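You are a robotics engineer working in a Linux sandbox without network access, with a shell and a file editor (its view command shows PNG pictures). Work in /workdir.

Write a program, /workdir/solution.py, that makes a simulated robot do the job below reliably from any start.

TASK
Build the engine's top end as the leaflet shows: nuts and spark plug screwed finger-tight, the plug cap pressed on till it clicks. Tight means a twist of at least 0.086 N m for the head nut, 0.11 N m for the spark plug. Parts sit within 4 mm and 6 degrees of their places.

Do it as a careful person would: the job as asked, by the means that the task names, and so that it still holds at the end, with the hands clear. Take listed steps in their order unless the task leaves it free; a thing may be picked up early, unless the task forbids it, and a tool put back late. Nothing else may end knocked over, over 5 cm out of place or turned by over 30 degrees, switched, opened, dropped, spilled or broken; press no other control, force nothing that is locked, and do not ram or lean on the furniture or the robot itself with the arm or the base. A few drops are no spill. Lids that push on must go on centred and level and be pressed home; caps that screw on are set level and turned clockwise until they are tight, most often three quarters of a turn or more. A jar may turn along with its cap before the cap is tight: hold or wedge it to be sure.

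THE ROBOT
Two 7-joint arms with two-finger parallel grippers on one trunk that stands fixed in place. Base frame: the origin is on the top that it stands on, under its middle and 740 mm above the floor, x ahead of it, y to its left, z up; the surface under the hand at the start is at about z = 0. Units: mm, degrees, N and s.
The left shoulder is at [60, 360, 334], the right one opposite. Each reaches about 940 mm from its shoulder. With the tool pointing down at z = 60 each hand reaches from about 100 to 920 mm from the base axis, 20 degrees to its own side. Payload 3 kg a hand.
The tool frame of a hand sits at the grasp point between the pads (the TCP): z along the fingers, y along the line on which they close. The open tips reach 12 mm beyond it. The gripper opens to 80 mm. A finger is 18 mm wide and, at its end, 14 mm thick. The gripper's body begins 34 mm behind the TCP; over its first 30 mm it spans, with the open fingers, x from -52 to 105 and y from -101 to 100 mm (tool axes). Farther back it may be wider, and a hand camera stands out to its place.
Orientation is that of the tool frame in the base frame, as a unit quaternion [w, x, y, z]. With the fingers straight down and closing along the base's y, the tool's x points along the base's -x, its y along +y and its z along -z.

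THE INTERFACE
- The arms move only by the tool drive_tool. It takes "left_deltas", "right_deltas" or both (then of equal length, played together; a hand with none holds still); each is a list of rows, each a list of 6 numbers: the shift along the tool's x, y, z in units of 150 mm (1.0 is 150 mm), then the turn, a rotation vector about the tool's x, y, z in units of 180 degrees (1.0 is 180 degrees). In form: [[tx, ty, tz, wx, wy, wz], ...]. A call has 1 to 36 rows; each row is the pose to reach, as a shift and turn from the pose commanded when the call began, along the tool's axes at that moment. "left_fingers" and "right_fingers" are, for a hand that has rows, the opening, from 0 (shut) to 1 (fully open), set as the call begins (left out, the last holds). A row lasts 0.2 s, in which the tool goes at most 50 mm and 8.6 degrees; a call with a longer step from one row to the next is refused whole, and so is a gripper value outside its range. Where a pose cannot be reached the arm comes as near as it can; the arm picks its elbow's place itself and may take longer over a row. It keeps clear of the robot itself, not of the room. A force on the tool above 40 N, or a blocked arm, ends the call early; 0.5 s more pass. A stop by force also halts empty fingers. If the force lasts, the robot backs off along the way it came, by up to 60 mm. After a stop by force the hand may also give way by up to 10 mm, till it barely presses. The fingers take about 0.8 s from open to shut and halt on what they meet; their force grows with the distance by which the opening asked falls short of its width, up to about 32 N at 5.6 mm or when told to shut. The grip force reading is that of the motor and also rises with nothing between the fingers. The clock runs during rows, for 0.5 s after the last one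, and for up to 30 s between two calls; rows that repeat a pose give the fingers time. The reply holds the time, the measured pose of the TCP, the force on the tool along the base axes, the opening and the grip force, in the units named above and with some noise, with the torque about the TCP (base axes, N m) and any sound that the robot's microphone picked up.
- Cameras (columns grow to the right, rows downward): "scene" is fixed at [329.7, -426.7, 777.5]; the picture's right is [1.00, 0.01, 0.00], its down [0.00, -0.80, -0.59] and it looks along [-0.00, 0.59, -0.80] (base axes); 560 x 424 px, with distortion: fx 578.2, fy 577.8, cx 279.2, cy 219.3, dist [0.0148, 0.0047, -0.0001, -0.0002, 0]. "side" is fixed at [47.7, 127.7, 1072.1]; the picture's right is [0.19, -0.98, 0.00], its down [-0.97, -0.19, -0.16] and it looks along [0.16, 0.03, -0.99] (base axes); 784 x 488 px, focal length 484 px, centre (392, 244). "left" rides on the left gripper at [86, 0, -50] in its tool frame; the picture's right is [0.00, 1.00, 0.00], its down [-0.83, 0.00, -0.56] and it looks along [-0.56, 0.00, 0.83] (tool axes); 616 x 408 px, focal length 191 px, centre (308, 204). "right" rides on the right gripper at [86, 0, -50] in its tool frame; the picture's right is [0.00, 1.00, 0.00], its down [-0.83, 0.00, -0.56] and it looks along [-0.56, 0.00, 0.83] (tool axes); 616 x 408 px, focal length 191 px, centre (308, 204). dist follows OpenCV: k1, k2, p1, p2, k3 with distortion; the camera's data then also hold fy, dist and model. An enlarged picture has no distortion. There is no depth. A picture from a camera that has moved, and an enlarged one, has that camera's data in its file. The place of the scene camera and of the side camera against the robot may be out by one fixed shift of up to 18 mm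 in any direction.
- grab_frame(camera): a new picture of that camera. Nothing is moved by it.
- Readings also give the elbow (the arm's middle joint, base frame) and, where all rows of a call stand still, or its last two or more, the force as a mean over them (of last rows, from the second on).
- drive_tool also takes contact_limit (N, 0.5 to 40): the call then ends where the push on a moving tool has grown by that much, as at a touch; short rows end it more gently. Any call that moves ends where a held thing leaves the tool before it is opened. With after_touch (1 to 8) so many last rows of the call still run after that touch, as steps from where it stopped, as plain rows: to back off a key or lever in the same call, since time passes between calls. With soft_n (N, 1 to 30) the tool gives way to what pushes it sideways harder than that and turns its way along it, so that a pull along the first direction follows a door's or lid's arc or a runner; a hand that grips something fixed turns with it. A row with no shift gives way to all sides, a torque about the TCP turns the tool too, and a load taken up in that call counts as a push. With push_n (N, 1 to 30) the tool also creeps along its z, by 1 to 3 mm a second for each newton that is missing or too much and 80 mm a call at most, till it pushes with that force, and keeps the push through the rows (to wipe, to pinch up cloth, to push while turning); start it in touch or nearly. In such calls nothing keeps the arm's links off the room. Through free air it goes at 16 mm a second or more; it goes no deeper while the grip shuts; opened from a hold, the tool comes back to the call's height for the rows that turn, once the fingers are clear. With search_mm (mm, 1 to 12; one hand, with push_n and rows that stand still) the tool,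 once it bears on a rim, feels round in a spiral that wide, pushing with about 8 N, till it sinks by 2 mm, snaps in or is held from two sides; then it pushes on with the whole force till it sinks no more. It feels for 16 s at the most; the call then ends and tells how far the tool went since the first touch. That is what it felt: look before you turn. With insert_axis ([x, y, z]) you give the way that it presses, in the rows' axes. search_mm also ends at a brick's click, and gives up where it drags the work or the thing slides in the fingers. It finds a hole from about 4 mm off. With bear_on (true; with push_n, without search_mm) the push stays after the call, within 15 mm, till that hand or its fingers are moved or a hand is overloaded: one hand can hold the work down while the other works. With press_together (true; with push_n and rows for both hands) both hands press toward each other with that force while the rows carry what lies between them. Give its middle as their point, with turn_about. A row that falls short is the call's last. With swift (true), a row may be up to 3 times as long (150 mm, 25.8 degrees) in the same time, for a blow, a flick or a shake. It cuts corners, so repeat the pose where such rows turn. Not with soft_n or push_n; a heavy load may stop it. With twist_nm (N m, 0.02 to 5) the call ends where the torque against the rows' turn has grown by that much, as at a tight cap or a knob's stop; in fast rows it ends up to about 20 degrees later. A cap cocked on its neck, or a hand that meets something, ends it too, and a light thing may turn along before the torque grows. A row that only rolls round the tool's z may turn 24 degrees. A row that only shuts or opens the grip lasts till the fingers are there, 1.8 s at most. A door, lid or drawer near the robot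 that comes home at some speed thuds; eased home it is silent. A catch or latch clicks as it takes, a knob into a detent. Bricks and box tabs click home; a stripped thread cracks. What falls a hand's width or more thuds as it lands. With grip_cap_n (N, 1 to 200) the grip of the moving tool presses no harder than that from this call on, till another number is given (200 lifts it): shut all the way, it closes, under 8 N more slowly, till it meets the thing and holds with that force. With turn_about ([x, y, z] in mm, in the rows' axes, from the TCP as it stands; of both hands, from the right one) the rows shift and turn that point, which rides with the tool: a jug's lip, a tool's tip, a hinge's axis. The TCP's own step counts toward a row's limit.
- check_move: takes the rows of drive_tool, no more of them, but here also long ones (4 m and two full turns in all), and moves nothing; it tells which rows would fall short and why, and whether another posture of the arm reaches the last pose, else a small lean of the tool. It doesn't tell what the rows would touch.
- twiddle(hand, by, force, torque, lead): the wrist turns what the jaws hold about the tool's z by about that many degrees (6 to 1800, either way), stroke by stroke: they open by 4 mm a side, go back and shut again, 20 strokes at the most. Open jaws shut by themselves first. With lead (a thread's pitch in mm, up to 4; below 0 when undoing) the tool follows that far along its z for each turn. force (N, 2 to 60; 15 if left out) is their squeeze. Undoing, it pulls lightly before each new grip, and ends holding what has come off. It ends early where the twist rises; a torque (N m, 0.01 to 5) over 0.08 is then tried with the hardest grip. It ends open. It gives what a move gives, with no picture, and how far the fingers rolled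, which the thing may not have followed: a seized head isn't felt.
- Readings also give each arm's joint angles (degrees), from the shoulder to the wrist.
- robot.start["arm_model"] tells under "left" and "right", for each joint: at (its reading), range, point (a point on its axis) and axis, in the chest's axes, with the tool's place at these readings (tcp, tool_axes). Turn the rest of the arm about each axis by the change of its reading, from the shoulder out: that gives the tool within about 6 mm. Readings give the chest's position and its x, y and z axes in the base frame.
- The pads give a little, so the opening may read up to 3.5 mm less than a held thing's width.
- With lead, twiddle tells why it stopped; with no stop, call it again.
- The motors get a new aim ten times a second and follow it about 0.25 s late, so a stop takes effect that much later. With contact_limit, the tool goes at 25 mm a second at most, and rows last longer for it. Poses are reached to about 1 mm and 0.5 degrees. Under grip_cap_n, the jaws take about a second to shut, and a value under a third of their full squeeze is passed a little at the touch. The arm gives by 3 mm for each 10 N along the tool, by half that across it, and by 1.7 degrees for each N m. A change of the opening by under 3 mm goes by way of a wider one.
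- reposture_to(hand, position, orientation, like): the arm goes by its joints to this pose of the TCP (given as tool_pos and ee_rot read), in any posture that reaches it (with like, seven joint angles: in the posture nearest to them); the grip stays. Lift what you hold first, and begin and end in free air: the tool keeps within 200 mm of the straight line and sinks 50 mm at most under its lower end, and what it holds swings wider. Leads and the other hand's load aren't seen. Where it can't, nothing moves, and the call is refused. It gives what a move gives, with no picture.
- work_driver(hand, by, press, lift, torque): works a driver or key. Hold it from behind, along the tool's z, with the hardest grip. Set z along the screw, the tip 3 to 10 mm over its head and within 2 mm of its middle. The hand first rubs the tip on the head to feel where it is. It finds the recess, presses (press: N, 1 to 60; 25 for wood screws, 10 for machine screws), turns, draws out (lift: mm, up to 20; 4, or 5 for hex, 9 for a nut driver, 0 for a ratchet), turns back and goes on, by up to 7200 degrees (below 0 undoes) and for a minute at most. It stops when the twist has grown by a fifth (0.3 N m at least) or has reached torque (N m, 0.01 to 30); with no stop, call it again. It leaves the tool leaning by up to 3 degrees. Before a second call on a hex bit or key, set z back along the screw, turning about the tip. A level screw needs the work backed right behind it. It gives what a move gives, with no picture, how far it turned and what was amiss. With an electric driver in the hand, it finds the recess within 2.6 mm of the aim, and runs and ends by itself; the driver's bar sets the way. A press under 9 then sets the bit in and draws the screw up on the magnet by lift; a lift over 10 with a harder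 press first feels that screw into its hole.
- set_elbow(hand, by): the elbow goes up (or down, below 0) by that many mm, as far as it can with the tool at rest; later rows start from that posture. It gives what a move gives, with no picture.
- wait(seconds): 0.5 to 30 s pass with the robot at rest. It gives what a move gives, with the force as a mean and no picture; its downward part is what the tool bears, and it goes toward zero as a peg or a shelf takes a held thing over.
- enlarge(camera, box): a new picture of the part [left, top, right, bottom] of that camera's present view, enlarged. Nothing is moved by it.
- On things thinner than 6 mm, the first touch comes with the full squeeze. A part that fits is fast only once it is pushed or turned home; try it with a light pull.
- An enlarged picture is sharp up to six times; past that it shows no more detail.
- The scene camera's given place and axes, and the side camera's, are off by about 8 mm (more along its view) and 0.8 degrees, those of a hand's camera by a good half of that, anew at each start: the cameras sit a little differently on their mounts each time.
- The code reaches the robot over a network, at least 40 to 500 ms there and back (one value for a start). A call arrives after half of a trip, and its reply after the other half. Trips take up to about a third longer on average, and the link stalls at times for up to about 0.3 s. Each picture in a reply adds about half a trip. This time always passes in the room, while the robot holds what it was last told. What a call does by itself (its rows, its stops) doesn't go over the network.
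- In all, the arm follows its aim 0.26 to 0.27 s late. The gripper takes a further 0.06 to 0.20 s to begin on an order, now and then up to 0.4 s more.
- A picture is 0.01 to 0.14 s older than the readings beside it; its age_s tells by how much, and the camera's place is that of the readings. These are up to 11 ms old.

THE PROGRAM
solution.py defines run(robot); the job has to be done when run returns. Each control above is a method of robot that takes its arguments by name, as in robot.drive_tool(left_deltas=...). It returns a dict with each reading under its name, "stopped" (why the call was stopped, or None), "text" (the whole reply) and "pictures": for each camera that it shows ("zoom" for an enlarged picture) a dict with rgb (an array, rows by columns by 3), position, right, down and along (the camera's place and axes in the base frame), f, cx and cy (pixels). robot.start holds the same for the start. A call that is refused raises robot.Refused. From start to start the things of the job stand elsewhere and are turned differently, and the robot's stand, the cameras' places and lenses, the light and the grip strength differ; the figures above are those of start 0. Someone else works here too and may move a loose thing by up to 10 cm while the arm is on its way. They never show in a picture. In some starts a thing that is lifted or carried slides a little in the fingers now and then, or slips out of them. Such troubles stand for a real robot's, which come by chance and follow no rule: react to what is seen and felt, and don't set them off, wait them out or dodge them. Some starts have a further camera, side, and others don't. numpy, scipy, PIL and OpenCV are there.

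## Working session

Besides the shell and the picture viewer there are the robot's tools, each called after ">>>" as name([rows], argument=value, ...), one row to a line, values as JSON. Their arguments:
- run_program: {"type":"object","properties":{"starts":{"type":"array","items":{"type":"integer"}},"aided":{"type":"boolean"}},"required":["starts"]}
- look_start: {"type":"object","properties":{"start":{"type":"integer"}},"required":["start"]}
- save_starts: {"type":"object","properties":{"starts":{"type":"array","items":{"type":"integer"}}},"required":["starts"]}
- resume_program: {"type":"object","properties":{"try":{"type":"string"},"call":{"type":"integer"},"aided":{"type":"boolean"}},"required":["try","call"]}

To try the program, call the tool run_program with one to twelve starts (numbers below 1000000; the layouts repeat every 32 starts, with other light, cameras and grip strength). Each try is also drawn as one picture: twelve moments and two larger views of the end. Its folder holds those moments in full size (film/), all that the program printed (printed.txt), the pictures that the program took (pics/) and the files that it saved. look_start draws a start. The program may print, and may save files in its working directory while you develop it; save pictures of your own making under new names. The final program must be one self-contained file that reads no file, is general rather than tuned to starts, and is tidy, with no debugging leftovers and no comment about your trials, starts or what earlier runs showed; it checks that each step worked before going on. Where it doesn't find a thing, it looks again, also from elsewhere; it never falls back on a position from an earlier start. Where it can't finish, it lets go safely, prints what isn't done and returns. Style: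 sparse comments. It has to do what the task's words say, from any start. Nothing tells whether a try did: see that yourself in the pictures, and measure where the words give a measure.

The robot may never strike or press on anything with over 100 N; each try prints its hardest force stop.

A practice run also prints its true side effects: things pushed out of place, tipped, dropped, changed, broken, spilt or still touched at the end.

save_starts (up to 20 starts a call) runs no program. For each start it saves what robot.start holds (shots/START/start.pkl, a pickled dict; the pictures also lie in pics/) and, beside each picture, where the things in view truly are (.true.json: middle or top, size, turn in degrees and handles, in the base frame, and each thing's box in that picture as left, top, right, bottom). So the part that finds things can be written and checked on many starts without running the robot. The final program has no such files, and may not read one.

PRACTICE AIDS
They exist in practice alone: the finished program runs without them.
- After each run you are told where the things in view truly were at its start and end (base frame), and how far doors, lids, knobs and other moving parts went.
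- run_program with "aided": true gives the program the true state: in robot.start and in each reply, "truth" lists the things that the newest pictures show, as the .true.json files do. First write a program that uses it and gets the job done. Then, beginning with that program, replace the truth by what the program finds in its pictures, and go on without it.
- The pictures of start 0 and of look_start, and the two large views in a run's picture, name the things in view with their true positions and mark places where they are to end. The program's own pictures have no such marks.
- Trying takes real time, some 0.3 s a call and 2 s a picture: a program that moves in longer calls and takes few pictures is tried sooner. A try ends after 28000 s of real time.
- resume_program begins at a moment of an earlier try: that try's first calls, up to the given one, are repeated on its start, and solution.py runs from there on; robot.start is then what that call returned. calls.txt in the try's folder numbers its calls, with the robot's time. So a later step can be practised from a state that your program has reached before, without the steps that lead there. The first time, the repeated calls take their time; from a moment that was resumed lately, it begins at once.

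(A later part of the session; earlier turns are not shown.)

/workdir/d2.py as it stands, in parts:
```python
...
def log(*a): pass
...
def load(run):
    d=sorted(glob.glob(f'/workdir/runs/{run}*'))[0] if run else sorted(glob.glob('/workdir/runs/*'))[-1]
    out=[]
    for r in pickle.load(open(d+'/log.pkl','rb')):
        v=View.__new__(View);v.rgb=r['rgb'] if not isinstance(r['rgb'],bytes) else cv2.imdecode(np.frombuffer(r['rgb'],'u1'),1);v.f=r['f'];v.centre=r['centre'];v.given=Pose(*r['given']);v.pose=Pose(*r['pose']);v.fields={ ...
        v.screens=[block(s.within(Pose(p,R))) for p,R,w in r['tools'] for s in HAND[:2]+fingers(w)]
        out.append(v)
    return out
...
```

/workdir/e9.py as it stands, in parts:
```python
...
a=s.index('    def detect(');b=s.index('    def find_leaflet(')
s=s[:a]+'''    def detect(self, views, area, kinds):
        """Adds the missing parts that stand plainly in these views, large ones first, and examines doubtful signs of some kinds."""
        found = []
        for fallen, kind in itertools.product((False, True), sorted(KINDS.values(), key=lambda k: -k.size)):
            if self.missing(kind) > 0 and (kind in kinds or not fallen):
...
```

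```bash
cd /workdir && ls runs | tail -10 && ls runs/030_start211 | head -30 && grep -n "" runs/030_start211/log.txt | sed -n 1,140p | cut -c1-220
```

```text
028_start185
029_start16
030_start196
030_start197
030_start201
030_start205
030_start206
030_start211
030_start220
030_start223
calls.txt
ck_143_2.pkl
ck_45_0.pkl
ck_94_1.pkl
film
film.png
log.pkl
log.txt
pics
printed.txt
solution.py
trace.txt
1:[4 0s p0] engine scene [0, np.float64(0.4), np.float64(0.08), np.float64(0.14)] [305.47 545.4   11.51]
2:[15 18s p5] calibrated [-1.77  0.36  1.55  0.14  0.13  0.09 14.57  9.44 -0.26 -0.25] [0.49 0.52 0.47 0.5  0.47]
3:[15 18s p5] ready ['left'] [320.04 554.84  -0.26] -0.04
4:[19 25s p6] leaflet [0.78 0.31 0.31 0.31] [array([190.67,  28.98,   3.94]), array([145.26,  48.93,   0.02]), array([190.12, 135.21,   2.43]), array([193.35, -82.14,   3.29])]
5:[45 48s p10] found barrel 1.06 [ 61.16 150.84  33.4 ] 0.00 None
6:[45 48s p10] found head 1.05 [ 42.53 274.32  12.19] 0.01 None
7:[45 48s p10] found base gasket 1.06 [-75.04 245.12  18.87] 0.00 None
8:[45 48s p10] found head gasket 0.93 [-74.97 144.94  19.19] 0.00 None
9:[45 48s p10] found spark plug 1.06 [ -55.33 -314.22   36.66] 0.00 None
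10:[45 48s p10] found reed valve 1.02 [-116.92   32.14   25.05] 0.00 None
11:[45 48s p10] found plug cap 1.01 [  72.85 -364.03   24.65] 0.00 None
12:[45 48s p10] found nut 1.06 [ -40.56 -189.11    8.69] 0.00 None
13:[45 48s p10] found nut 1.06 [  -0.89 -170.74    8.65] 0.00 None
14:[45 48s p10] found nut 1.05 [-122.33 -258.44    8.71] 0.00 None
15:[45 48s p10] found nut 0.89 [114.25  33.88   8.56] 0.00 None
16:[45 48s p10] found dowel 1.05 [ 96.41 -30.94   8.03] 0.00 None
17:[45 48s p10] found dowel 0.90 [  76.47 -403.04    8.05] 0.00 None
18:[45 48s p10] survey [('barrel', 61.0, 151.0, 33.0, 0, 1.06), ('head', 43.0, 274.0, 12.0, 0, 1.05), ('base gasket', -75.0, 245.0, 19.0, 0, 1.06), ('head gasket', -75.0, 145.0, 19.0, 0, 0.93), ('spark plug', -55.0, -314
19:[45 48s p10] checkpoint 0
20:[45 48s p10] ===== reed valve real 153 cpu 40 mem 224
21:[45 48s p10] take reed valve left 0.00 [ 0.  0. 47.] 39 [-116.92   32.14    0.05] 0.00
22:[53 91s p11] confirm reed valve [0.81 0.81] [-0.25  0.08  0.01]
23:[56 94s p12] confirm reed valve [0.61] [-0.18 -0.12  0.42]
24:[58 97s p12] gripped 23.00 [0.4 0.4 2.7] [ 0.5  -0.22 47.87]
25:[61 99s p12] REFUSED reposture_to was refused: it found no way there; nothing moved {'position': array([196.  , 830.45, 195.87]), 'like': array([   3.87,   38.42,  -77.68,  124.76, -156.  ,  -19.18,  -39.38])} left [(
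26:[71 120s p13] in hand [ 0.11 -0.46  0.12] [ 0.72 -0.57  1.7 ] 1.03 23.10
27:[71 120s p13] host [0.   0.15 0.14] 0.55 [0. 0. 0.]
28:[84 134s p13] fed 0 0.77 [  0.39  -0.44 -28.23] [-1.5  -0.81  6.64]
29:[86 137s p13] NOTE drive_tool None ['left hand out of reach, approached as far as the arm can: row 3 (row 3: joint 5, 6 at its end (1 is at the shoulder); short by 11.0 mm and 1.0 degrees)']
30:[92 147s p14] inspect reed valve [-0.2  -0.05  0.05] [0.5 0.5 0. ] 0.90 [ 0.84  0.9   0.87  0.53  0.45  0.41  0.31  0.17  0.06  0.   -0.04 -0.12]
31:[94 151s p15] inspect reed valve [ 0.04 -0.17 -0.08] [ 0. -0. -1.] 1.87 [1.87 1.85 1.64 1.   1.01 0.97 0.87 0.59 0.39 0.26 0.16 0.11]
32:[94 151s p15]   sits [ 0.64  0.25 -0.  ] -0.31
33:[94 151s p15] truth []
34:[94 151s p15] checkpoint 1
35:[94 151s p15] ===== dowel real 314 cpu 51 mem 224
36:[94 151s p15] take dowel left 10.00 [ 0.  0. 16.] 24 [ 96.42 -30.94   0.03] 0.00
37:[102 170s p16] confirm dowel [0.86 0.86] [-0.65 -0.19 -0.02]
38:[105 174s p17] confirm dowel [0.95] [-0.03  0.15  0.05]
39:[107 176s p17] gripped 8.90 [-0.9   1.09  1.04] [ 4.03 -0.09 16.35]
40:[120 198s p18] in hand [-0.07  0.12 -0.4 ] [-0.13  0.95  0.  ] 0.88 8.80
41:[120 198s p18] host [-0.16 -0.31  0.11] 0.56 [0. 0. 0.]
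42:[137 216s p18] fed 0 -0.95 [  0.15  -0.93 -47.95] [ 2.   -1.59 -0.37]
43:[143 225s p19] inspect dowel [ 0.06 -0.47  0.27] [-0.  0.  1.] 1.60 [0.44 1.31 1.6  1.06 0.37 0.39 0.68 0.73 0.24 0.08 0.09 0.09]
44:[143 225s p19] truth []
45:[143 225s p19] checkpoint 2
46:[143 225s p19] ===== dowel real 423 cpu 53 mem 224
47:[143 225s p19] take dowel left 0.00 [ 0.  0. 16.] 24 [  76.47 -403.04    0.05] 0.00
48:[151 239s p20] confirm dowel [0.73 0.73] [ 0.62 -0.08 -0.02]
49:[154 243s p21] confirm dowel [0.] [ 0.   -0.01 -0.02]
50:[154 243s p21] moved False 0.00
51:[156 244s p22] search dowel [  77.08 -403.12    8.03]
52:[172 273s p25] examined dowel [  76.42 -403.09    8.  ] 2 [('dowel', np.float64(0.9), 0), ('dowel', np.float64(0.36), 88), ('dowel', np.float64(0.26), 90), ('dowel', np.float64(0.26), 90)]
53:[172 273s p25] found dowel 0.67 [  76.76 -403.08    8.02] 0.00 None
54:[172 273s p25] searched [(77.0, -403.0, 8.0, 0, 0.67)] cpu 55
55:[172 273s p25] take dowel left 0.00 [ 0. -0. 16.] 24 [  76.76 -403.08    0.02] 0.00
56:[178 286s p26] confirm dowel [0.76 0.76] [ 0.22 -0.17 -0.02]
57:[181 290s p27] confirm dowel [0.] [ 0.   -0.01 -0.02]
58:[181 290s p27] moved False 0.00
59:[183 291s p28] search dowel [  76.98 -403.25    8.  ]
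60:[200 324s p31] examined dowel [ -50.91 -374.08    5.11] 2 [('dowel', np.float64(0.14), 95), ('dowel', np.float64(0.13), 95), ('dowel', np.float64(0.12), 95), ('dowel', np.float64(0.1), 87)]
61:[206 334s p33] examined dowel [  76.62 -403.11    7.99] 2 [('dowel', np.float64(1.04), 0), ('dowel', np.float64(0.34), 90), ('dowel', np.float64(0.26), 90), ('dowel', np.float64(0.24), 90)]
62:[254 423s p40] examined dowel [-55.18  60.05   8.08] 2 [('dowel', np.float64(0.57), 88), ('dowel', np.float64(0.34), 91), ('dowel', np.float64(0.31), 89), ('dowel', np.float64(0.29), 0)]
63:[263 442s p42] examined dowel [  92.37 -367.71    4.95] 2 [('dowel', np.float64(0.27), 91), ('dowel', np.float64(0.24), 91), ('dowel', np.float64(0.12), 91), ('dowel', np.float64(0.08), 0)]
64:[273 467s p44] examined dowel [  47.77 -186.63   36.25] 2 [('dowel', np.float64(0.24), 90), ('dowel', np.float64(0.22), 90), ('dowel', np.float64(0.17), 90), ('dowel', np.float64(0.11), 90)]
65:[277 477s p45] examined dowel [ 137.82 -427.64    4.83] 1 [('dowel', np.float64(0.25), 90)]
66:[315 553s p51] examined dowel [ 137.91 -323.5     5.03] 2 [('dowel', np.float64(0.16), 92), ('dowel', np.float64(0.15), 92), ('dowel', np.float64(0.14), 92)]
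67:[322 568s p53] examined dowel [  44.3  -302.48   37.13] 2 [('dowel', np.float64(0.36), 89), ('dowel', np.float64(0.25), 89), ('dowel', np.float64(0.18), 91), ('dowel', np.float64(0.16), 90)]
68:[327 579s p54] examined dowel [-52.39 281.08   5.06] 1 [('dowel', np.float64(0.13), 90)]
69:[334 595s p56] examined dowel [-52.74 177.7    5.05] 2 [('dowel', np.float64(-0.02), 89), ('dowel', np.float64(-0.03), 90), ('dowel', np.float64(-0.03), 90)]
70:[369 660s p62] examined dowel [  81.27 -302.27   34.3 ] 2 [('dowel', np.float64(0.23), 90), ('dowel', np.float64(0.18), 90)]
71:[376 674s p64] examined dowel [  48.59 -302.53   38.36] 2 [('dowel', np.float64(0.54), 90), ('dowel', np.float64(0.26), 94), ('dowel', np.float64(0.13), 92), ('dowel', np.float64(0.11), 90)]
72:[384 689s p66] examined dowel [51.95 60.18 11.17] 2 [('dowel', np.float64(0.38), 90), ('dowel', np.float64(0.26), 91), ('dowel', np.float64(0.2), 0), ('dowel', np.float64(0.15), 0)]
73:[396 708s p68] examined dowel [-107.77 -372.79    4.19] 2 [('dowel', np.float64(0.15), 90), ('dowel', np.float64(0.11), 90), ('dowel', np.float64(0.11), 90), ('dowel', np.float64(0.07), 90)]
74:[404 722s p69] examined dowel [-100.29  357.75    4.96] 1 [('dowel', np.float64(0.41), 90)]
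75:[404 722s p69] survey [('barrel', 61.0, 151.0, 33.0, 0, 1.06), ('head', 43.0, 274.0, 12.0, 0, 1.05), ('base gasket', -75.0, 245.0, 19.0, 0, 1.06), ('head gasket', -75.0, 145.0, 19.0, 0, 0.93), ('spark plug', -55.0, -3
76:[404 722s p69] searched [] cpu 168
77:[404 722s p69] search dowel None
78:[444 808s p75] examined dowel [  52.05 -110.73    9.44] 2 [('dowel', np.float64(0.49), 90), ('dowel', np.float64(0.31), 91), ('dowel', np.float64(0.23), 95), ('dowel', np.float64(0.19), 0)]
79:[478 880s p80] examined dowel [-56.97 211.34   5.08] 1 [('dowel', np.float64(0.19), 90), ('dowel', np.float64(0.08), 90), ('dowel', np.float64(0.08), 90)]
80:[518 952s p86] examined dowel [ -51.43 -112.24   10.26] 2 [('dowel', np.float64(0.5), 92), ('dowel', np.float64(0.27), 0), ('dowel', np.float64(0.27), 0), ('dowel', np.float64(0.23), 92)]
81:[527 972s p88] examined dowel [55.96 62.71 11.09] 2 [('dowel', np.float64(0.49), 90), ('dowel', np.float64(0.44), 90), ('dowel', np.float64(0.32), 92), ('dowel', np.float64(0.3), 0)]
82:[537 995s p90] examined dowel [  49.89 -112.41   11.01] 2 [('dowel', np.float64(0.58), 90), ('dowel', np.float64(0.44), 90), ('dowel', np.float64(0.32), 0), ('dowel', np.float64(0.32), 90)]
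83:[537 995s p90] survey [('barrel', 61.0, 151.0, 33.0, 0, 1.06), ('head', 43.0, 274.0, 12.0, 0, 1.05), ('base gasket', -75.0, 245.0, 19.0, 0, 1.06), ('head gasket', -75.0, 145.0, 19.0, 0, 0.93), ('spark plug', -55.0, -3
84:[537 995s p90] searched [] cpu 266
85:[537 995s p90] TROUBLE the dowel was not found
86:[542 1006s p91] inspect dowel [-0.3  -0.01  0.06] [-0.  0. 37.] 0.35 [0.24 0.08 0.08 0.08 0.08 0.08 0.08 0.08 0.16 0.17 0.09 0.06]
87:[547 1016s p92] inspect dowel [-0.03 -0.29  0.12] [-0.  0. 35.] 0.44 [0.22 0.1  0.1  0.11 0.19 0.25 0.13 0.1  0.11 0.19 0.19 0.27]
88:[549 1020s p93] inspect dowel [ 0.11 -0.07  0.03] [-0.  0.  1.] 0.70 [0.44 0.69 0.7  0.35 0.11 0.1  0.08 0.09 0.08 0.11 0.15 0.14]
89:[549 1020s p93] search dowel [-23. -23. 101.]
90:[560 1038s p96] examined dowel [-7.63 62.72 11.08] 2 [('dowel', np.float64(0.14), 90), ('dowel', np.float64(0.1), 92), ('dowel', np.float64(0.07), 90)]
91:[572 1059s p98] examined dowel [ -35.83 -107.45   11.09] 2 [('dowel', np.float64(0.71), 91), ('dowel', np.float64(0.38), 91), ('dowel', np.float64(0.3), 0), ('dowel', np.float64(0.2), 0)]
92:[572 1059s p98] found dowel 0.71 [ -52.33 -109.88    9.6 ] 91.39 None
93:[572 1059s p98] searched [(-52.0, -110.0, 10.0, 91, 0.71)] cpu 273
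94:[572 1059s p98] TROUBLE no hand gets at the dowel
95:[577 1084s p99] inspect dowel [ 0.07 -0.27 -0.15] [-0.  0. -1.] 0.43 [0.43 0.11 0.07 0.08 0.15 0.29 0.22 0.11 0.1  0.13 0.19 0.41]
96:[583 1093s p100] inspect dowel [-0.08 -0.13  0.01] [-0.  0. 34.] 0.53 [0.32 0.1  0.08 0.09 0.1  0.2  0.18 0.09 0.08 0.07 0.07 0.13]
97:[587 1101s p101] inspect dowel [-0.04  0.12  0.04] [-0.  0. 37.] 0.40 [0.23 0.1  0.13 0.12 0.12 0.11 0.12 0.1  0.06 0.09 0.08 0.07]
98:[587 1101s p101] search dowel [ -52.33 -109.88    9.6 ]
99:[604 1126s p104] examined dowel [ -50.96 -109.38   11.06] 2 [('dowel', np.float64(0.58), 93), ('dowel', np.float64(0.24), 0), ('dowel', np.float64(0.24), 92), ('dowel', np.float64(0.19), 91)]
100:[622 1157s p107] examined dowel [-122.64    5.61    5.04] 2 [('dowel', np.float64(0.0), 90)]
101:[659 1230s p113] examined dowel [152.43 177.17   3.95] 2 [('dowel', np.float64(0.13), 90), ('dowel', np.float64(0.06), 90)]
102:[664 1240s p114] examined dowel [ 137.47 -432.34    4.6 ] 1 [('dowel', np.float64(0.4), 90)]
103:[704 1321s p120] examined dowel [  92.46 -368.29    4.68] 2 [('dowel', np.float64(0.29), 91), ('dowel', np.float64(0.21), 92), ('dowel', np.float64(0.14), 90), ('dowel', np.float64(0.02), 90)]
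104:[714 1347s p122] examined dowel [ 54.64 -95.26  14.  ] 2 [('dowel', np.float64(0.44), 91), ('dowel', np.float64(0.32), 0), ('dowel', np.float64(0.24), 91), ('dowel', np.float64(0.21), 92)]
105:[754 1412s p128] examined dowel [-112.49 -326.49    4.61] 2 [('dowel', np.float64(-0.01), 90)]
106:[764 1430s p130] examined dowel [-68.02   3.22   5.2 ] 2 [('dowel', np.float64(0.11), 92), ('dowel', np.float64(0.07), 93), ('dowel', np.float64(0.04), 91), ('dowel', np.float64(0.02), 90)]
107:[774 1454s p132] examined dowel [-101.56  185.73    5.93] 2 [('dowel', np.float64(0.14), 89), ('dowel', np.float64(0.08), 0), ('dowel', np.float64(0.06), 90), ('dowel', np.float64(0.05), 90)]
108:[774 1454s p132] survey [('barrel', 61.0, 151.0, 33.0, 0, 1.06), ('head', 43.0, 274.0, 12.0, 0, 1.05), ('base gasket', -75.0, 245.0, 19.0, 0, 1.06), ('head gasket', -75.0, 145.0, 19.0, 0, 0.93), ('spark plug', -55.0,
109:[774 1454s p132] searched [] cpu 397
110:[774 1454s p132] search dowel None
111:[804 1480s p136] examined dowel [-86.1  109.14   8.1 ] 0 []
112:[804 1480s p136] examined dowel [-53.41 282.11   3.31] 0 []
113:[813 1532s p138] examined dowel [ 42.66 -53.06  11.07] 2 [('dowel', np.float64(0.07), 90), ('dowel', np.float64(0.0), 90)]
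114:[852 1609s p144] examined dowel [  65.96 -205.78   37.1 ] 2 [('dowel', np.float64(0.19), 89), ('dowel', np.float64(0.18), 91), ('dowel', np.float64(0.16), 90), ('dowel', np.float64(0.14), 92)]
115:[862 1634s p146] examined dowel [  32.24 -106.94   10.93] 2 [('dowel', np.float64(0.49), 88), ('dowel', np.float64(0.41), 0), ('dowel', np.float64(0.32), 90), ('dowel', np.float64(0.28), 91)]
116:[902 1711s p152] examined dowel [  83.49 -301.03   37.05] 2 [('dowel', np.float64(0.36), 90), ('dowel', np.float64(0.16), 90), ('dowel', np.float64(0.1), 90), ('dowel', np.float64(0.08), 92)]
117:[902 1711s p152] survey [('barrel', 61.0, 151.0, 33.0, 0, 1.06), ('head', 43.0, 274.0, 12.0, 0, 1.05), ('base gasket', -75.0, 245.0, 19.0, 0, 1.06), ('head gasket', -75.0, 145.0, 19.0, 0, 0.93), ('spark plug', -55.0,
118:[902 1711s p152] searched [] cpu 502
119:[902 1711s p152] TROUBLE the dowel was not found
120:[907 1718s p153] inspect dowel [-0.15 -0.24  0.05] [-0.  0. 16.] 0.47 [0.28 0.11 0.09 0.08 0.21 0.29 0.15 0.08 0.11 0.17 0.2  0.27]
121:[912 1728s p154] inspect dowel [-0.   -0.04 -0.02] [-0.  0. 14.] 0.29 [0.28 0.09 0.06 0.08 0.09 0.08 0.22 0.19 0.09 0.09 0.08 0.07]
122:[914 1732s p155] inspect dowel [ 0.19 -0.12  0.03] [-0.  0. 39.] 0.69 [0.32 0.41 0.57 0.38 0.14 0.09 0.08 0.07 0.06 0.07 0.08 0.17]
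123:[914 1732s p155] search dowel [-23. -23. 101.]
124:[926 1750s p158] examined dowel [-45.74  59.55  14.  ] 2 [('dowel', np.float64(0.28), 91), ('dowel', np.float64(0.23), 0), ('dowel', np.float64(0.22), 90), ('dowel', np.float64(0.22), 0)]
125:[967 1808s p165] examined dowel [  76.81 -403.1     8.02] 2 [('dowel', np.float64(0.97), 0), ('dowel', np.float64(0.28), 89), ('dowel', np.float64(0.2), 90), ('dowel', np.float64(0.19), 90)]
126:[967 1808s p165] found dowel 0.97 [  76.87 -402.94    8.01] 0.00 None
127:[967 1808s p165] survey [('barrel', 61.0, 151.0, 33.0, 0, 1.06), ('head', 43.0, 274.0, 12.0, 0, 1.05), ('base gasket', -75.0, 245.0, 19.0, 0, 1.06), ('head gasket', -75.0, 145.0, 19.0, 0, 0.93), ('spark plug', -55.0,
128:[967 1808s p165] searched [(77.0, -403.0, 8.0, 0, 0.97)] cpu 519
129:[967 1808s p165] take dowel left 0.00 [ 0. -0. 16.] 24 [  76.87 -402.94    0.01] 0.00
130:[970 1811s p166] confirm dowel [0.7 0.7] [-0.32 -0.06 -0.02]
131:[973 1815s p167] confirm dowel [0.] [ 0.   -0.01 -0.02]
132:[973 1815s p167] moved False 0.00
133:[975 1816s p168] search dowel [  76.55 -403.      7.99]
134:[992 1848s p171] examined dowel [  76.86 -402.94    7.99] 2 [('dowel', np.float64(0.98), 0), ('dowel', np.float64(0.26), 89), ('dowel', np.float64(0.21), 90), ('dowel', np.float64(0.19), 87)]
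135:[992 1848s p171] found dowel 0.73 [  76.88 -402.92    8.  ] 0.00 None
136:[992 1848s p171] searched [(77.0, -403.0, 8.0, 0, 0.73)] cpu 523
137:[992 1848s p171] take dowel left 0.00 [-0.  0. 16.] 24 [  76.88 -402.92   -0.  ] 0.00
138:[998 1861s p172] confirm dowel [0.75 0.75] [ 0.03 -0.53 -0.02]
139:[1001 1865s p173] confirm dowel [0.] [ 0.   -0.01 -0.02]
140:[1001 1865s p173] moved False 0.00
```

```bash
cd /workdir && cat dbg.py c4.py drop.py final.py build.py && cat src/20_kin* src/30_room*
```

```text
import resource,pickle,time,io,base64,traceback
np.set_printoptions(precision=2,suppress=True,linewidth=250)
LOG=[];TAG=[''];NCALL=[0];CELL=[None];OUT=[];T0=time.time()
def log(*a):
    c=CELL[0]
    if c is None: return
    OUT.append(f"[{NCALL[0]} {c.state['time_s']:.0f}s p{len(LOG)}] "+' '.join(f'{x:.2f}' if isinstance(x,float) else str(x) for x in a))
    open('log.txt','w').write('\n'.join(OUT)+'\n')
_look=Cell.look
def look(self,arm,target=None,size=None,tiles=1):
    v=_look(self,arm,target,size,tiles)
    LOG.append(dict(rgb=cv2.imencode('.png',v.rgb)[1].tobytes(),f=v.f,centre=v.centre,given=(v.given.p,v.given.R),pose=(v.pose.p,v.pose.R),hand=arm.side,t=self.state['time_s'],tag=TAG[0],
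       tools=[(a.pose.p,a.pose.R,a.opening) for a in self.arms],q=[a.q for a in self.arms],target=target,items=[],truth=self.state.get('truth'),call=NCALL[0],
       things=[(t.kind.name,t.pose.p,t.pose.R) for t in self.things]))
    if self.engine is not None: LOG[-1]['E']=(self.engine.p,self.engine.R)
    if tiles>1: LOG[-1]['engine']=LOG[-1]['E']
    v.rec=LOG[-1]
    return v
Cell.look=look
def trace(arm,what,down,stopped):
    n=arm.engine.inv@arm.carried
    with open('trace.txt','a') as f: print(NCALL[0],TAG[0],what,f'{down:.1f}',int(bool(stopped)),n.p,f'{n.yaw:.1f}',arm.pose.p-arm.aim.p,arm.force,arm.read('ft_torque'),file=f)
def note(v,name,pose): v.rec['items'].append((name,pose.p,pose.R))
def dump(): pickle.dump(LOG,open('log.pkl','wb'))
NAMES={'hollow dowel':'dowel','cylinder barrel':'barrel','cylinder head':'head','head nut':'nut'}
def aided(cell,engine=True,T=None):
    T=T or cell.robot.start['truth']
    if engine:
        g=[t for t in T if t['name']=='base gasket'][0]['centre']
        cell.furnish(Pose((g[0]+75,g[1]-245,0)));cell.ready=[a for a in cell.arms if norm((a.shoulder-cell.engine.p)[:2])<850]
    cell.fixed.pop('unseen',None)
    for t in T:
        n=NAMES.get(t['name'],t['name'])
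        if n=='top end leaflet':
            cell.fixed['leaflet']=[Solid((-220,220),(-3,160),(-20,308)).within(upright(t['centre'][:2]+[0],t['yaw'])@Pose((0,-97,0),turn(X,-28.7)))]
        elif n in KINDS and not t['tilt']:
            P=upright(t['centre'][:2]+[t['foot_top_z'][0]],t['yaw'])
            if n=='barrel': P=P@Pose((0,12,0))
            cell.things.append(Thing(KINDS[n],P))
_call=Cell.call
def call(self,control,**a):
    NCALL[0]+=1;CELL[0]=self
    try: r=_call(self,control,**a)
    except Failed as e:
        log('REFUSED',e,{k:np.array(v) for k,v in a.items() if k in('position','like')},a.get('hand'),[(x.q,x.pose.p) for x in self.arms]);raise
    x=[l[:200] for l in r['text'].split('\n') if 'reach' in l or 'heard' in l or 'left the' in l or 'slip' in l]
    if x or r['stopped'] and not ('as much as was asked' in r['stopped'] or control=='twiddle'): log('NOTE',control,r['stopped'],x)
    return r
Cell.call=call
class _P(pickle.Pickler):
    def persistent_id(self,o):
        if isinstance(o,type) and globals().get(o.__name__) is o and o.__module__==Pose.__module__: return ('g',o.__name__)
        if isinstance(o,Kind): return ('k',o.name)
        if type(o).__name__=='Robot': return ('r',0)
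def checkpoint(job,name):
    cell=job.cell;st=cell.state;cell.state={k:v for k,v in st.items() if k!='pictures'}
    with open(f'ck_{NCALL[0]}_{name}.pkl'.replace(' ','_'),'wb') as f: _P(f).dump((NCALL[0],job))
    cell.state=st;log('checkpoint',name)
def unpickle(data,robot):
    class U(pickle.Unpickler):
        def persistent_load(self,p): return globals()[p[1]] if p[0]=='g' else KINDS[p[1]] if p[0]=='k' else robot
    NCALL[0],job=U(io.BytesIO(data)).load()
    return job
def restore(robot):
    if 'RESUME' not in globals(): return None
    job=unpickle(base64.b64decode(RESUME),robot)
    job.cell.state.update(robot.start);CELL[0]=job.cell
    return job
if 'Job' in globals():
    _mount=Job.mount
    def mount(self,seat):
        TAG[0]=seat.kind.name;checkpoint(self,f'{len(self.built)}');log('=====',seat.kind.name,f'real {time.time()-T0:.0f} cpu {time.process_time():.0f} mem {resource.getrusage(0).ru_maxrss>>10}');dump()
        try: return _mount(self,seat)
        except Failed as e: log('FAILED',e);raise
        finally:
            T=self.cell.state.get('truth') or []
            log('truth',[(t['name'][-6:],*self.cell.engine.local(t['centre']).round().tolist(),t['yaw'],t['tilt']) for t in T if NAMES.get(t['name'],t['name'])==seat.kind.name])
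    Job.mount=mount
_survey=Finder.survey
def survey(self,*a):
    _survey(self,*a)
    log('survey',[(t.kind.name,*self.cell.engine.local(t.middle).round().tolist(),round(t.pose.tilt),round(float(getattr(t,'score',0)),2)) for t in self.cell.things],'missing',[k.name for k in KINDS.values() if self.missing(k)],f'cpu {time.process_time():.0f}')
Finder.survey=survey
_search=Finder.search
def search(self,kind,around=None,views=()):
    log('search',kind.name,None if around is None else self.cell.engine.local(around))
    _search(self,kind,around,views)
    log('searched',[(*self.cell.engine.local(t.middle).round().tolist(),round(t.pose.tilt),round(float(getattr(t,'score',0)),2)) for t in self.cell.things if t.kind is kind],f'cpu {time.process_time():.0f}')
Finder.search=search
def run(robot):
    job=None
    try:
        job=restore(robot)
        if job is None:
            job=Job(robot);cell=job.cell
            prepare(cell)
            log('ready',[a.side for a in cell.ready],cell.engine.p,cell.engine.yaw)
            job.finder.find_leaflet()
            job.finder.survey()
        del LEAFLET_STEPS[STOP:]
        job.build()
    except Failed as e: log('STOPPED',e);print(e)
    except Exception: log(traceback.format_exc());print(traceback.format_exc()[-250:])
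    finally:
        try: job.finish()
        finally: dump()
    print('built',len(job.built),'troubles',sum('TROUBLE' in l for l in OUT),f'real {time.time()-T0:.0f} cpu {time.process_time():.0f}')
STOP=13
LIMIT=7500
_call2=Cell.call
def call2(self,control,**a):
    global LIMIT
    if time.time()-T0>LIMIT: LIMIT+=2000;raise RuntimeError("dev time limit")
    return _call2(self,control,**a)
Cell.call=call2
_take=Hands.take
DROPPED=set();RNG=[]
def take(self,arm,thing,grip):
    ok=_take(self,arm,thing,grip)
    if not RNG:
        RNG.append(np.random.default_rng(int(abs(self.cell.robot.start['left_tool_pos'][0]*1000+self.cell.robot.start['right_tool_pos'][1]*10))))
        RNG.append(list(RNG[0].choice(DROPS[1],DROPS[0],replace=False)));log('will drop',RNG[1])
    if ok and thing.kind.name in RNG[1]:
        RNG[1].remove(thing.kind.name)
        far=unit((arm.pose.p-arm.engine.p)*LEVEL)
        for ax in RNG[0].permutation([(0,40,0),(0,-40,0),(25,0,0),(-25,0,0)]):
            P=(arm.aim+Z*(thing.kind.size/4-10))@Pose(R=turn(ax*1.))
            path=arm.follow(arm.q,[arm.pose,P])
            if path is not None and arm.link_gap(path).min()>8 and arm.hand_gap([P],HAND_SKIN)[0]>8: arm.move(P);break
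        log('DROP',thing.kind.name,self.cell.engine.local(arm.carried.p))
        t=arm.thing;arm.thing=None;arm.grip(arm.opening+20);arm.shift(60*Z);arm.grip(0);arm.thing=t;arm.shift(5*Z)
    return ok
Hands.take=take
"""Writes the tidy program: src without its log, note and trace statements."""
import ast,sys,re
from build import source
s=source('99');drop=set()
for n in ast.walk(ast.parse(s)):
    if isinstance(n,ast.Expr) and isinstance(n.value,ast.Call) and getattr(n.value.func,'id','') in('log','note','trace'):
        drop|=set(range(n.lineno,n.end_lineno+1))
s=''.join(l for k,l in enumerate(s.splitlines(True),1) if k not in drop)
s=s.replace('except Failed as trouble:\n            self.','except Failed:\n            self.')
compile(s,'solution.py','exec');open(sys.argv[1] if sys.argv[1:] else 'solution.py','w').write(s.rstrip()+'\n')
import glob,sys,base64
def source(upto='99'):
    return ''.join(open(f).read() for f in sorted(glob.glob('/workdir/src/*.py')) if f.split('/')[-1][:2]<=upto)
if __name__=='__main__':
    s=source(sys.argv[1] if len(sys.argv)>1 else '99')
    for f in sys.argv[2:]:
        s+=f"RESUME={base64.b64encode(open(f,'rb').read())!r}\n" if f.endswith('.pkl') else open(f).read()
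    compile(s,'solution.py','exec'); open('/workdir/solution.py','w').write(s.rstrip()+'\n')
class Chain:
    """Kinematics of one seven-joint arm, from the model that the robot gives."""

    def __init__(self, model, chest):
        self.zero, self.limits = np.array(model["at"]), np.array(model["range"])
        self.points, self.axes = chest.at(model["point"]), unit(np.array(model["axis"]) @ chest.R.T)
        self.home = chest @ Pose(model["tcp"], Rotation.from_matrix(np.array(model["tool_axes"]).T).as_matrix())
        shoulder, _, upper, elbow, wrist, _, flange = self.points
        a = self.axes
        fore = a[4] * np.sign(dot(a[4], elbow - wrist))
        tool, plate = self.home.R[:, 2], a[5] * np.sign(a[0, 2])
        balls = [(1, shoulder + k * a[1], 66) for k in (-62, 0, 62)]
        balls += [(2, shoulder + k * (upper - shoulder), 64) for k in (0.35, 0.55, 0.75)]
        balls += [(3, elbow + k * a[3], 62) for k in (-66, 0, 66)]
        balls += [(4, wrist + k * fore, 58) for k in (330, 280, 225)]
        balls += [(4, wrist + k * fore + s * plate, r)
                  for k, s, r in ((170, 50, 48), (115, 75, 40), (60, 82, 42), (0, 82, 50))]
        balls += [(5, wrist, 54), (5, flange - 107 * tool, 52), (5, flange - 140 * tool, 50), (5, flange - 60 * tool, 50)]
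        balls += [(6, flange - 20 * tool, 50)]
        self.link = np.array([b[0] for b in balls])
        self.centres = np.array([b[1] for b in balls])
        self.radii = np.array([b[2] for b in balls], float)

    def frames(self, q):
        q = np.atleast_2d(q)
        R, t, out = np.eye(3), np.zeros(3), []
        for k in range(7):
            step = turn(self.axes[k], q[:, k] - self.zero[k])
            t = t + (R @ (self.points[k] - step @ self.points[k])[..., None])[..., 0]
            R = R @ step
            out.append((R, t))
        return np.stack([R for R, _ in out], 1), np.stack([t for _, t in out], 1)

    def tool(self, q):
        R, t = self.frames(q)
        return [Pose(b, a) @ self.home for a, b in zip(R[:, 6], t[:, 6])]

    def balls(self, q):
        R, t = self.frames(q)
        return np.einsum("nkij,kj->nki", R[:, self.link], self.centres) + t[:, self.link]

    @staticmethod
    def _angle(axis, u, v):
        return np.degrees(np.arctan2(np.cross(u, v) @ axis, dot(u, v) - (u @ axis) * (v @ axis)))

    def _two_angles(self, a, b, u, v, side):
        """The turns about the square axes b, then a, that take u to v."""
        u, v = np.broadcast_arrays(unit(u), unit(v))
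        with np.errstate(invalid="ignore"):
            mid = np.outer(v @ a, a) + np.outer(u @ b, b)
            mid += np.outer(side * np.sqrt(1 - dot(mid, mid)), np.cross(a, b))
        return self._angle(a, mid, v), self._angle(b, u, mid)

    def postures(self, pose, rolls=None, margin=4.0):
        """All joint angles that reach a pose, for a range of angles of the last joint."""
        a, zero = self.axes, self.zero
        shoulder, elbow, wrist = self.points[[0, 3, 4]]
        if rolls is None:
            rolls = np.arange(self.limits[6, 0] + margin + 1, self.limits[6, 1] - margin, 4.0)
        q7, s5, s1 = [g.ravel() for g in np.meshgrid(rolls, (-1, 1), (-1, 1))]
        goal, back = pose @ self.home.inv, turn(a[6], zero[6] - q7)
        R = goal.R @ back
        t = goal.at(self.points[6] - back @ self.points[6])
        span = norm(R @ wrist + t - shoulder, axis=1)
        u, v = wrist - elbow, shoulder - elbow
        with np.errstate(invalid="ignore"):
            bend = np.degrees(np.arccos((u @ u + v @ v - span ** 2) / (2 * norm(u) * norm(v))))
        straight = self._angle(a[3], u, v)
        d4 = straight - np.sign(straight) * bend
        R4 = turn(a[3], np.nan_to_num(d4))
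        seen = np.einsum("nji,nj->ni", R, shoulder - t) - wrist
        d5, d6 = self._two_angles(a[4], a[5], seen, v @ R4 + elbow - wrist, s5)
        R3 = R @ (R4 @ turn(a[4], np.nan_to_num(d5)) @ turn(a[5], np.nan_to_num(d6))).transpose(0, 2, 1)
        d1, d2 = self._two_angles(a[0], a[1], a[2], R3 @ a[2], s1)
        rest = (turn(a[0], np.nan_to_num(d1)) @ turn(a[1], np.nan_to_num(d2))).transpose(0, 2, 1) @ R3
        d3 = self._angle(a[2], a[3], rest @ a[3])
        middle = self.limits.mean(1)
        q = middle + wrap(np.c_[d1, d2, d3, d4, d5, d6, q7 - zero[6]] + zero - middle)
        return q[(q > self.limits[:, 0] + margin).all(1) & (q < self.limits[:, 1] - margin).all(1)]


class Solid:
    """A box with rounded upright edges, given by its bounds in a frame."""

    def __init__(self, xs, ys, zs, corner=0.0, frame=Pose()):
        self.bounds, self.corner, self.frame = np.sort(np.array([xs, ys, zs], float)), corner, frame
        self.pose = frame @ Pose(self.bounds.mean(1))
        self.half = (self.bounds[:, 1] - self.bounds[:, 0]) / 2
        self.box = np.vstack([self.pose.R, self.pose.p, self.half])

    def within(self, frame):
        return Solid(*self.bounds, self.corner, frame @ self.frame)

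    def grown(self, by):
        return Solid(*(self.bounds + (-by, by)), self.corner + by, self.frame)

    def distance(self, points):
        q = abs(self.pose.local(points)) - self.half
        a, b = q[..., 0] + self.corner, q[..., 1] + self.corner
        side = np.hypot(np.maximum(a, 0), np.maximum(b, 0)) + np.minimum(np.maximum(a, b), 0) - self.corner
        return np.hypot(np.maximum(side, 0), np.maximum(q[..., 2], 0)) + np.minimum(np.maximum(side, q[..., 2]), 0)

    def skin(self, step):
        grid = np.stack(np.meshgrid(*[np.linspace(-h, h, int(np.ceil(2 * h / step)) + 1) for h in self.half]), -1)
        grid = grid[(abs(grid) > self.half - 1e-6).any(-1)]
        core = np.clip(grid[:, :2], self.corner - self.half[:2], self.half[:2] - self.corner)
        out = grid[:, :2] - core
        grid[:, :2] = core + unit(out) * np.minimum(norm(out, axis=1, keepdims=True), self.corner)
        return self.pose.at(grid)


def post(radius, z0, z1, x=0.0, y=0.0):
    return Solid((x - radius, x + radius), (y - radius, y + radius), (z0, z1), radius)


def gap(solids, points, radii=0.0, most=60.0):
    """The least distance from each set of balls (the last axis but one) to any solid."""
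    best = np.full(points.shape[:-2], most)
    if points.size == 0 or not solids:
        return best
    flat, boxes = points.reshape(-1, 3), np.array([s.box for s in solids])
    low, high = flat.min(0), flat.max(0)
    apart = abs(np.einsum("ni,nij->nj", (low + high) / 2 - boxes[:, 3], boxes[:, :3])) - (high - low) / 2 @ abs(boxes[:, :3]) - boxes[:, 4]
    for k in np.flatnonzero(norm(np.maximum(apart, 0), axis=1) - np.max(radii) < most):
        best = np.minimum(best, (solids[k].distance(points) - radii).min(-1))
    return best


HAND = [Solid((-22, 22), (-102, 102), (-65, -34)), Solid((-32, 32), (-102, 102), (-100, -65)),
        Solid((-53, -25), (-17, 17), (-82, -40)), Solid((74, 107), (-16, 16), (-78, -38)),
        Solid((25, 80), (-8, 8), (-98, -58)), Solid((-30, 30), (-98, 98), (-150, -100))]
HAND_SKIN = np.vstack([s.skin(step) for s, step in zip(HAND, (8, 13, 7, 7, 9, 16))])
HAND_HULL = np.vstack([s.skin(34) for s in HAND])
LENS = Pose((86.3, 0, -50), turn(Y, -34.2) @ turn(Z, 90))


def fingers(opening):
    w = opening / 2
    return [Solid((-x, x), (s * (w + a), s * (w + b)), zs) for s in (-1, 1)
            for x, a, b, zs in ((9, 0, 14, (-6, 12)), (10, 8, 22, (-16, -6)), (10.5, 14, 27, (-34, -16)))]


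@functools.lru_cache(64)
def finger_skin(opening, step=4.7):
    return np.vstack([s.skin(step) for s in fingers(opening)])


TRUNK = [post(50, 0, 50), post(40, 50, 65), post(30, 65, 105), Solid((-110, 56), (-27, 27), (105, 130)),
         post(27, 0, 1200).within(Pose((0, 0, 110), turn(Y, -11.5)))]


def arm_base(shoulder):
    x, y, z = shoulder
    return [post(64, 0, z - 50, x, y), post(100, 0, 158, x, y), Solid((x - 135, x + 35), (y - 96, y + 96), (0, 45), 20)]
```

```bash
cd /workdir && cat d2.py v3.py v4.py p1.py && cat > q1.py <<'E'
import pickle,cv2,numpy as np,sys
L=pickle.load(open('runs/030_start211/log.pkl','rb'))
ims=[cv2.imdecode(np.frombuffer(L[i]['rgb'],np.uint8),1)[...,::-1] for i in (19,20)]
print([L[i]['call'] for i in (19,20)],L[20]['tools'],L[20]['q'])
cv2.imwrite('v/a.png',np.hstack(ims))
E
python3 q1.py
```

```text
import pickle,time,glob,sys
from build import source
from mont import mont
from dev import hcat,vcat
def log(*a): pass
def note(*a): pass
exec(source('99'))
def overlay(view,items,crop=None,size=400,flip=False):
    im=view.rgb[...,::-1].copy(); im=(255*(im/255.)**.8).astype('u1')
    x0=y0=0;s=1
    P=[view.project(pose.at(view.edges(sh,pose)[0])) for sh,pose in items]
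    if crop and sum(map(len,P)):
        a=np.vstack(P);c=(a.min(0)+a.max(0))/2;h=np.ptp(a,axis=0).max()*crop/2+4
        x0,y0=c-h;s=size/(2*h)
        im=cv2.warpAffine(im,np.array([[s,0,-x0*s],[0,s,-y0*s]]),(size,size),flags=cv2.INTER_CUBIC)
    elif crop: im=cv2.resize(im,(size,size))
    for k,a in enumerate(P):
        for u in (a-(x0,y0))*s: cv2.circle(im,(int(u[0]*16),int(u[1]*16)),10,[(0,255,0),(255,0,255),(0,200,255)][k%3],-1,cv2.LINE_AA,4)
    return im[::-1,::-1].copy() if flip else im
def label(im,t):
    cv2.putText(im,t,(3,14),0,.45,(0,0,0),3);cv2.putText(im,t,(3,14),0,.45,(0,255,255),1);return im
np.set_printoptions(precision=2,suppress=True,linewidth=170)
def tune(make,params,score,steps=(.8,.4,.2,.1)):
    p=dict(params);best=score(make(**p))
    for s in steps:
        for k in p:
            for d in (1,-1):
                for _ in range(6):
                    q=dict(p);q[k]=round(q[k]+d*s,2);v=score(make(**q))
                    if v<=best:break
                    p,best=q,v
    return p,best
def load(run):
    d=sorted(glob.glob(f'/workdir/runs/{run}*'))[0] if run else sorted(glob.glob('/workdir/runs/*'))[-1]
    out=[]
    for r in pickle.load(open(d+'/log.pkl','rb')):
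        v=View.__new__(View);v.rgb=r['rgb'] if not isinstance(r['rgb'],bytes) else cv2.imdecode(np.frombuffer(r['rgb'],'u1'),1);v.f=r['f'];v.centre=r['centre'];v.given=Pose(*r['given']);v.pose=Pose(*r['pose']);v.fields={};v.rec=r
        v.screens=[block(s.within(Pose(p,R))) for p,R,w in r['tools'] for s in HAND[:2]+fingers(w)]
        out.append(v)
    return out
def shape_of(n): return KINDS[n].shape if n in KINDS else globals()[n]
def sheet(V,idx,cols=4,scale=.75,marks=True,name='v/a.png'):
    ims=[]
    for i in idx:
        v=V[i];im=overlay(v,[(shape_of(n),Pose(p,R)) for n,p,R in v.rec['items']] if marks else [],flip=True)
        ims.append(label(cv2.resize(im,None,fx=scale,fy=scale,interpolation=cv2.INTER_AREA),f"{i} {v.rec['hand'][0]} {v.rec['t']:.0f}s {v.rec['tag']}"))
    cv2.imwrite(name,mont(ims,cols))
from d2 import *
ims=[]
for a in sys.argv[1:]:
    r,idx=a.split(':');V=load(r)
    for i in map(int,idx.split(',')):
        v=V[i];im=overlay(v,[(shape_of(n),Pose(p,R)) for n,p,R in v.rec['items']],flip=True)
        ims.append(label(cv2.resize(im,(462,306),interpolation=cv2.INTER_AREA),f"{r} {i} {v.rec['hand'][0]} {v.rec['t']:.0f}s {v.rec['tag']}"))
cv2.imwrite('v/a.png',mont(ims,4))
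from d2 import *
# crop round a point of the engine frame: run:idx,... ; env P, S
import os
P=vec(*eval(os.environ.get('P','0,0,105')));S=float(os.environ.get('S',110));ims=[]
for a in sys.argv[1:]:
    r,idx=a.split(':');V=load(r)
    for i in map(int,idx.split(',')):
        v=V[i];E=Pose(*v.rec['E']);c=v.project(E.at(P));h=S/2*v.scale(E.at(P));s=400/(2*h)
        im=cv2.warpAffine(v.rgb[...,::-1],np.array([[s,0,-(c[0]-h)*s],[0,s,-(c[1]-h)*s]]),(400,400),flags=cv2.INTER_CUBIC)
        d=E.local(v.pose.p)-P
        ims.append(label((255*(im[::-1,::-1]/255.)**.8).astype('u1').copy(),f"{r[-3:]} {i} {v.rec['tag']} az{np.degrees(np.arctan2(d[1],d[0])):.0f} el{np.degrees(np.arcsin(d[2]/norm(d))):.0f}"))
cv2.imwrite('v/a.png',mont(ims,4))
import sys
A=sys.argv[1:];sys.argv=['x']
exec(open('/workdir/mock.py').read().split("if __name__")[0])
def scene(n):
    rb=Mock(n);job=Job(rb);cell=job.cell;aided(cell);cell.things=[Thing(x.kind,x.pose) for x in rb.w.things]
    for a in cell.arms: a.engine=cell.engine
    return job,cell
def probe(job,t,scant=False):
    cell=job.cell
    for lean in range(0,90,10):
        G=job.planner.grips(t,lean,scant);out=[]
        for a in cell.ready:
            n=r=0;best=-99
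            for _,g in G:
                tool=t.pose@g.pose;Q=a.chain.postures(tool);Q=Q[(abs(Q[:,0])<150)&(abs(Q[:,2])<100)]
                if len(Q): r+=1;best=max(best,a.link_gap(Q,False).max())
                n+=bool(cell.plan(a,[tool+Z*HOVER,tool]))
            out.append((a.side,r,round(float(best)),n))
        print(lean,len(G),out,flush=True)
if __name__=='__main__':
  for n,c in ((13,(-241,-121,8)),(16,(-131,-1,9)),(31,(-75,145,19))):
    job,cell=scene(n);t=min(cell.things,key=lambda t:norm(cell.engine.local(t.middle)-c));print(n,t.kind.name)
    cell.things=[t];probe(job,t);print('scant');probe(job,t,True)
[151, 154] [(array([397.4, 150.8,  15.4]), array([[ 0.00141642,  0.999998  , -0.00141042],
       [ 0.99999001, -0.00141042,  0.00424126],
       [ 0.00423926, -0.00141642, -0.99999001]]), 24.0), (array([ 536.4, -186.6,  467.2]), array([[-0.999984  , -0.00399195,  0.00400795],
       [-0.00400795,  0.999984  , -0.00399195],
       [-0.00399195, -0.00400795, -0.999984  ]]), 79.9)] [array([ 27.6,  21.6,   2.1, 153.1,  -9.4,   5.6, -51.1]), array([ 21.3, -10.1,  -1.1, 110.1,  -0.4,  79.9,  20. ])]
```

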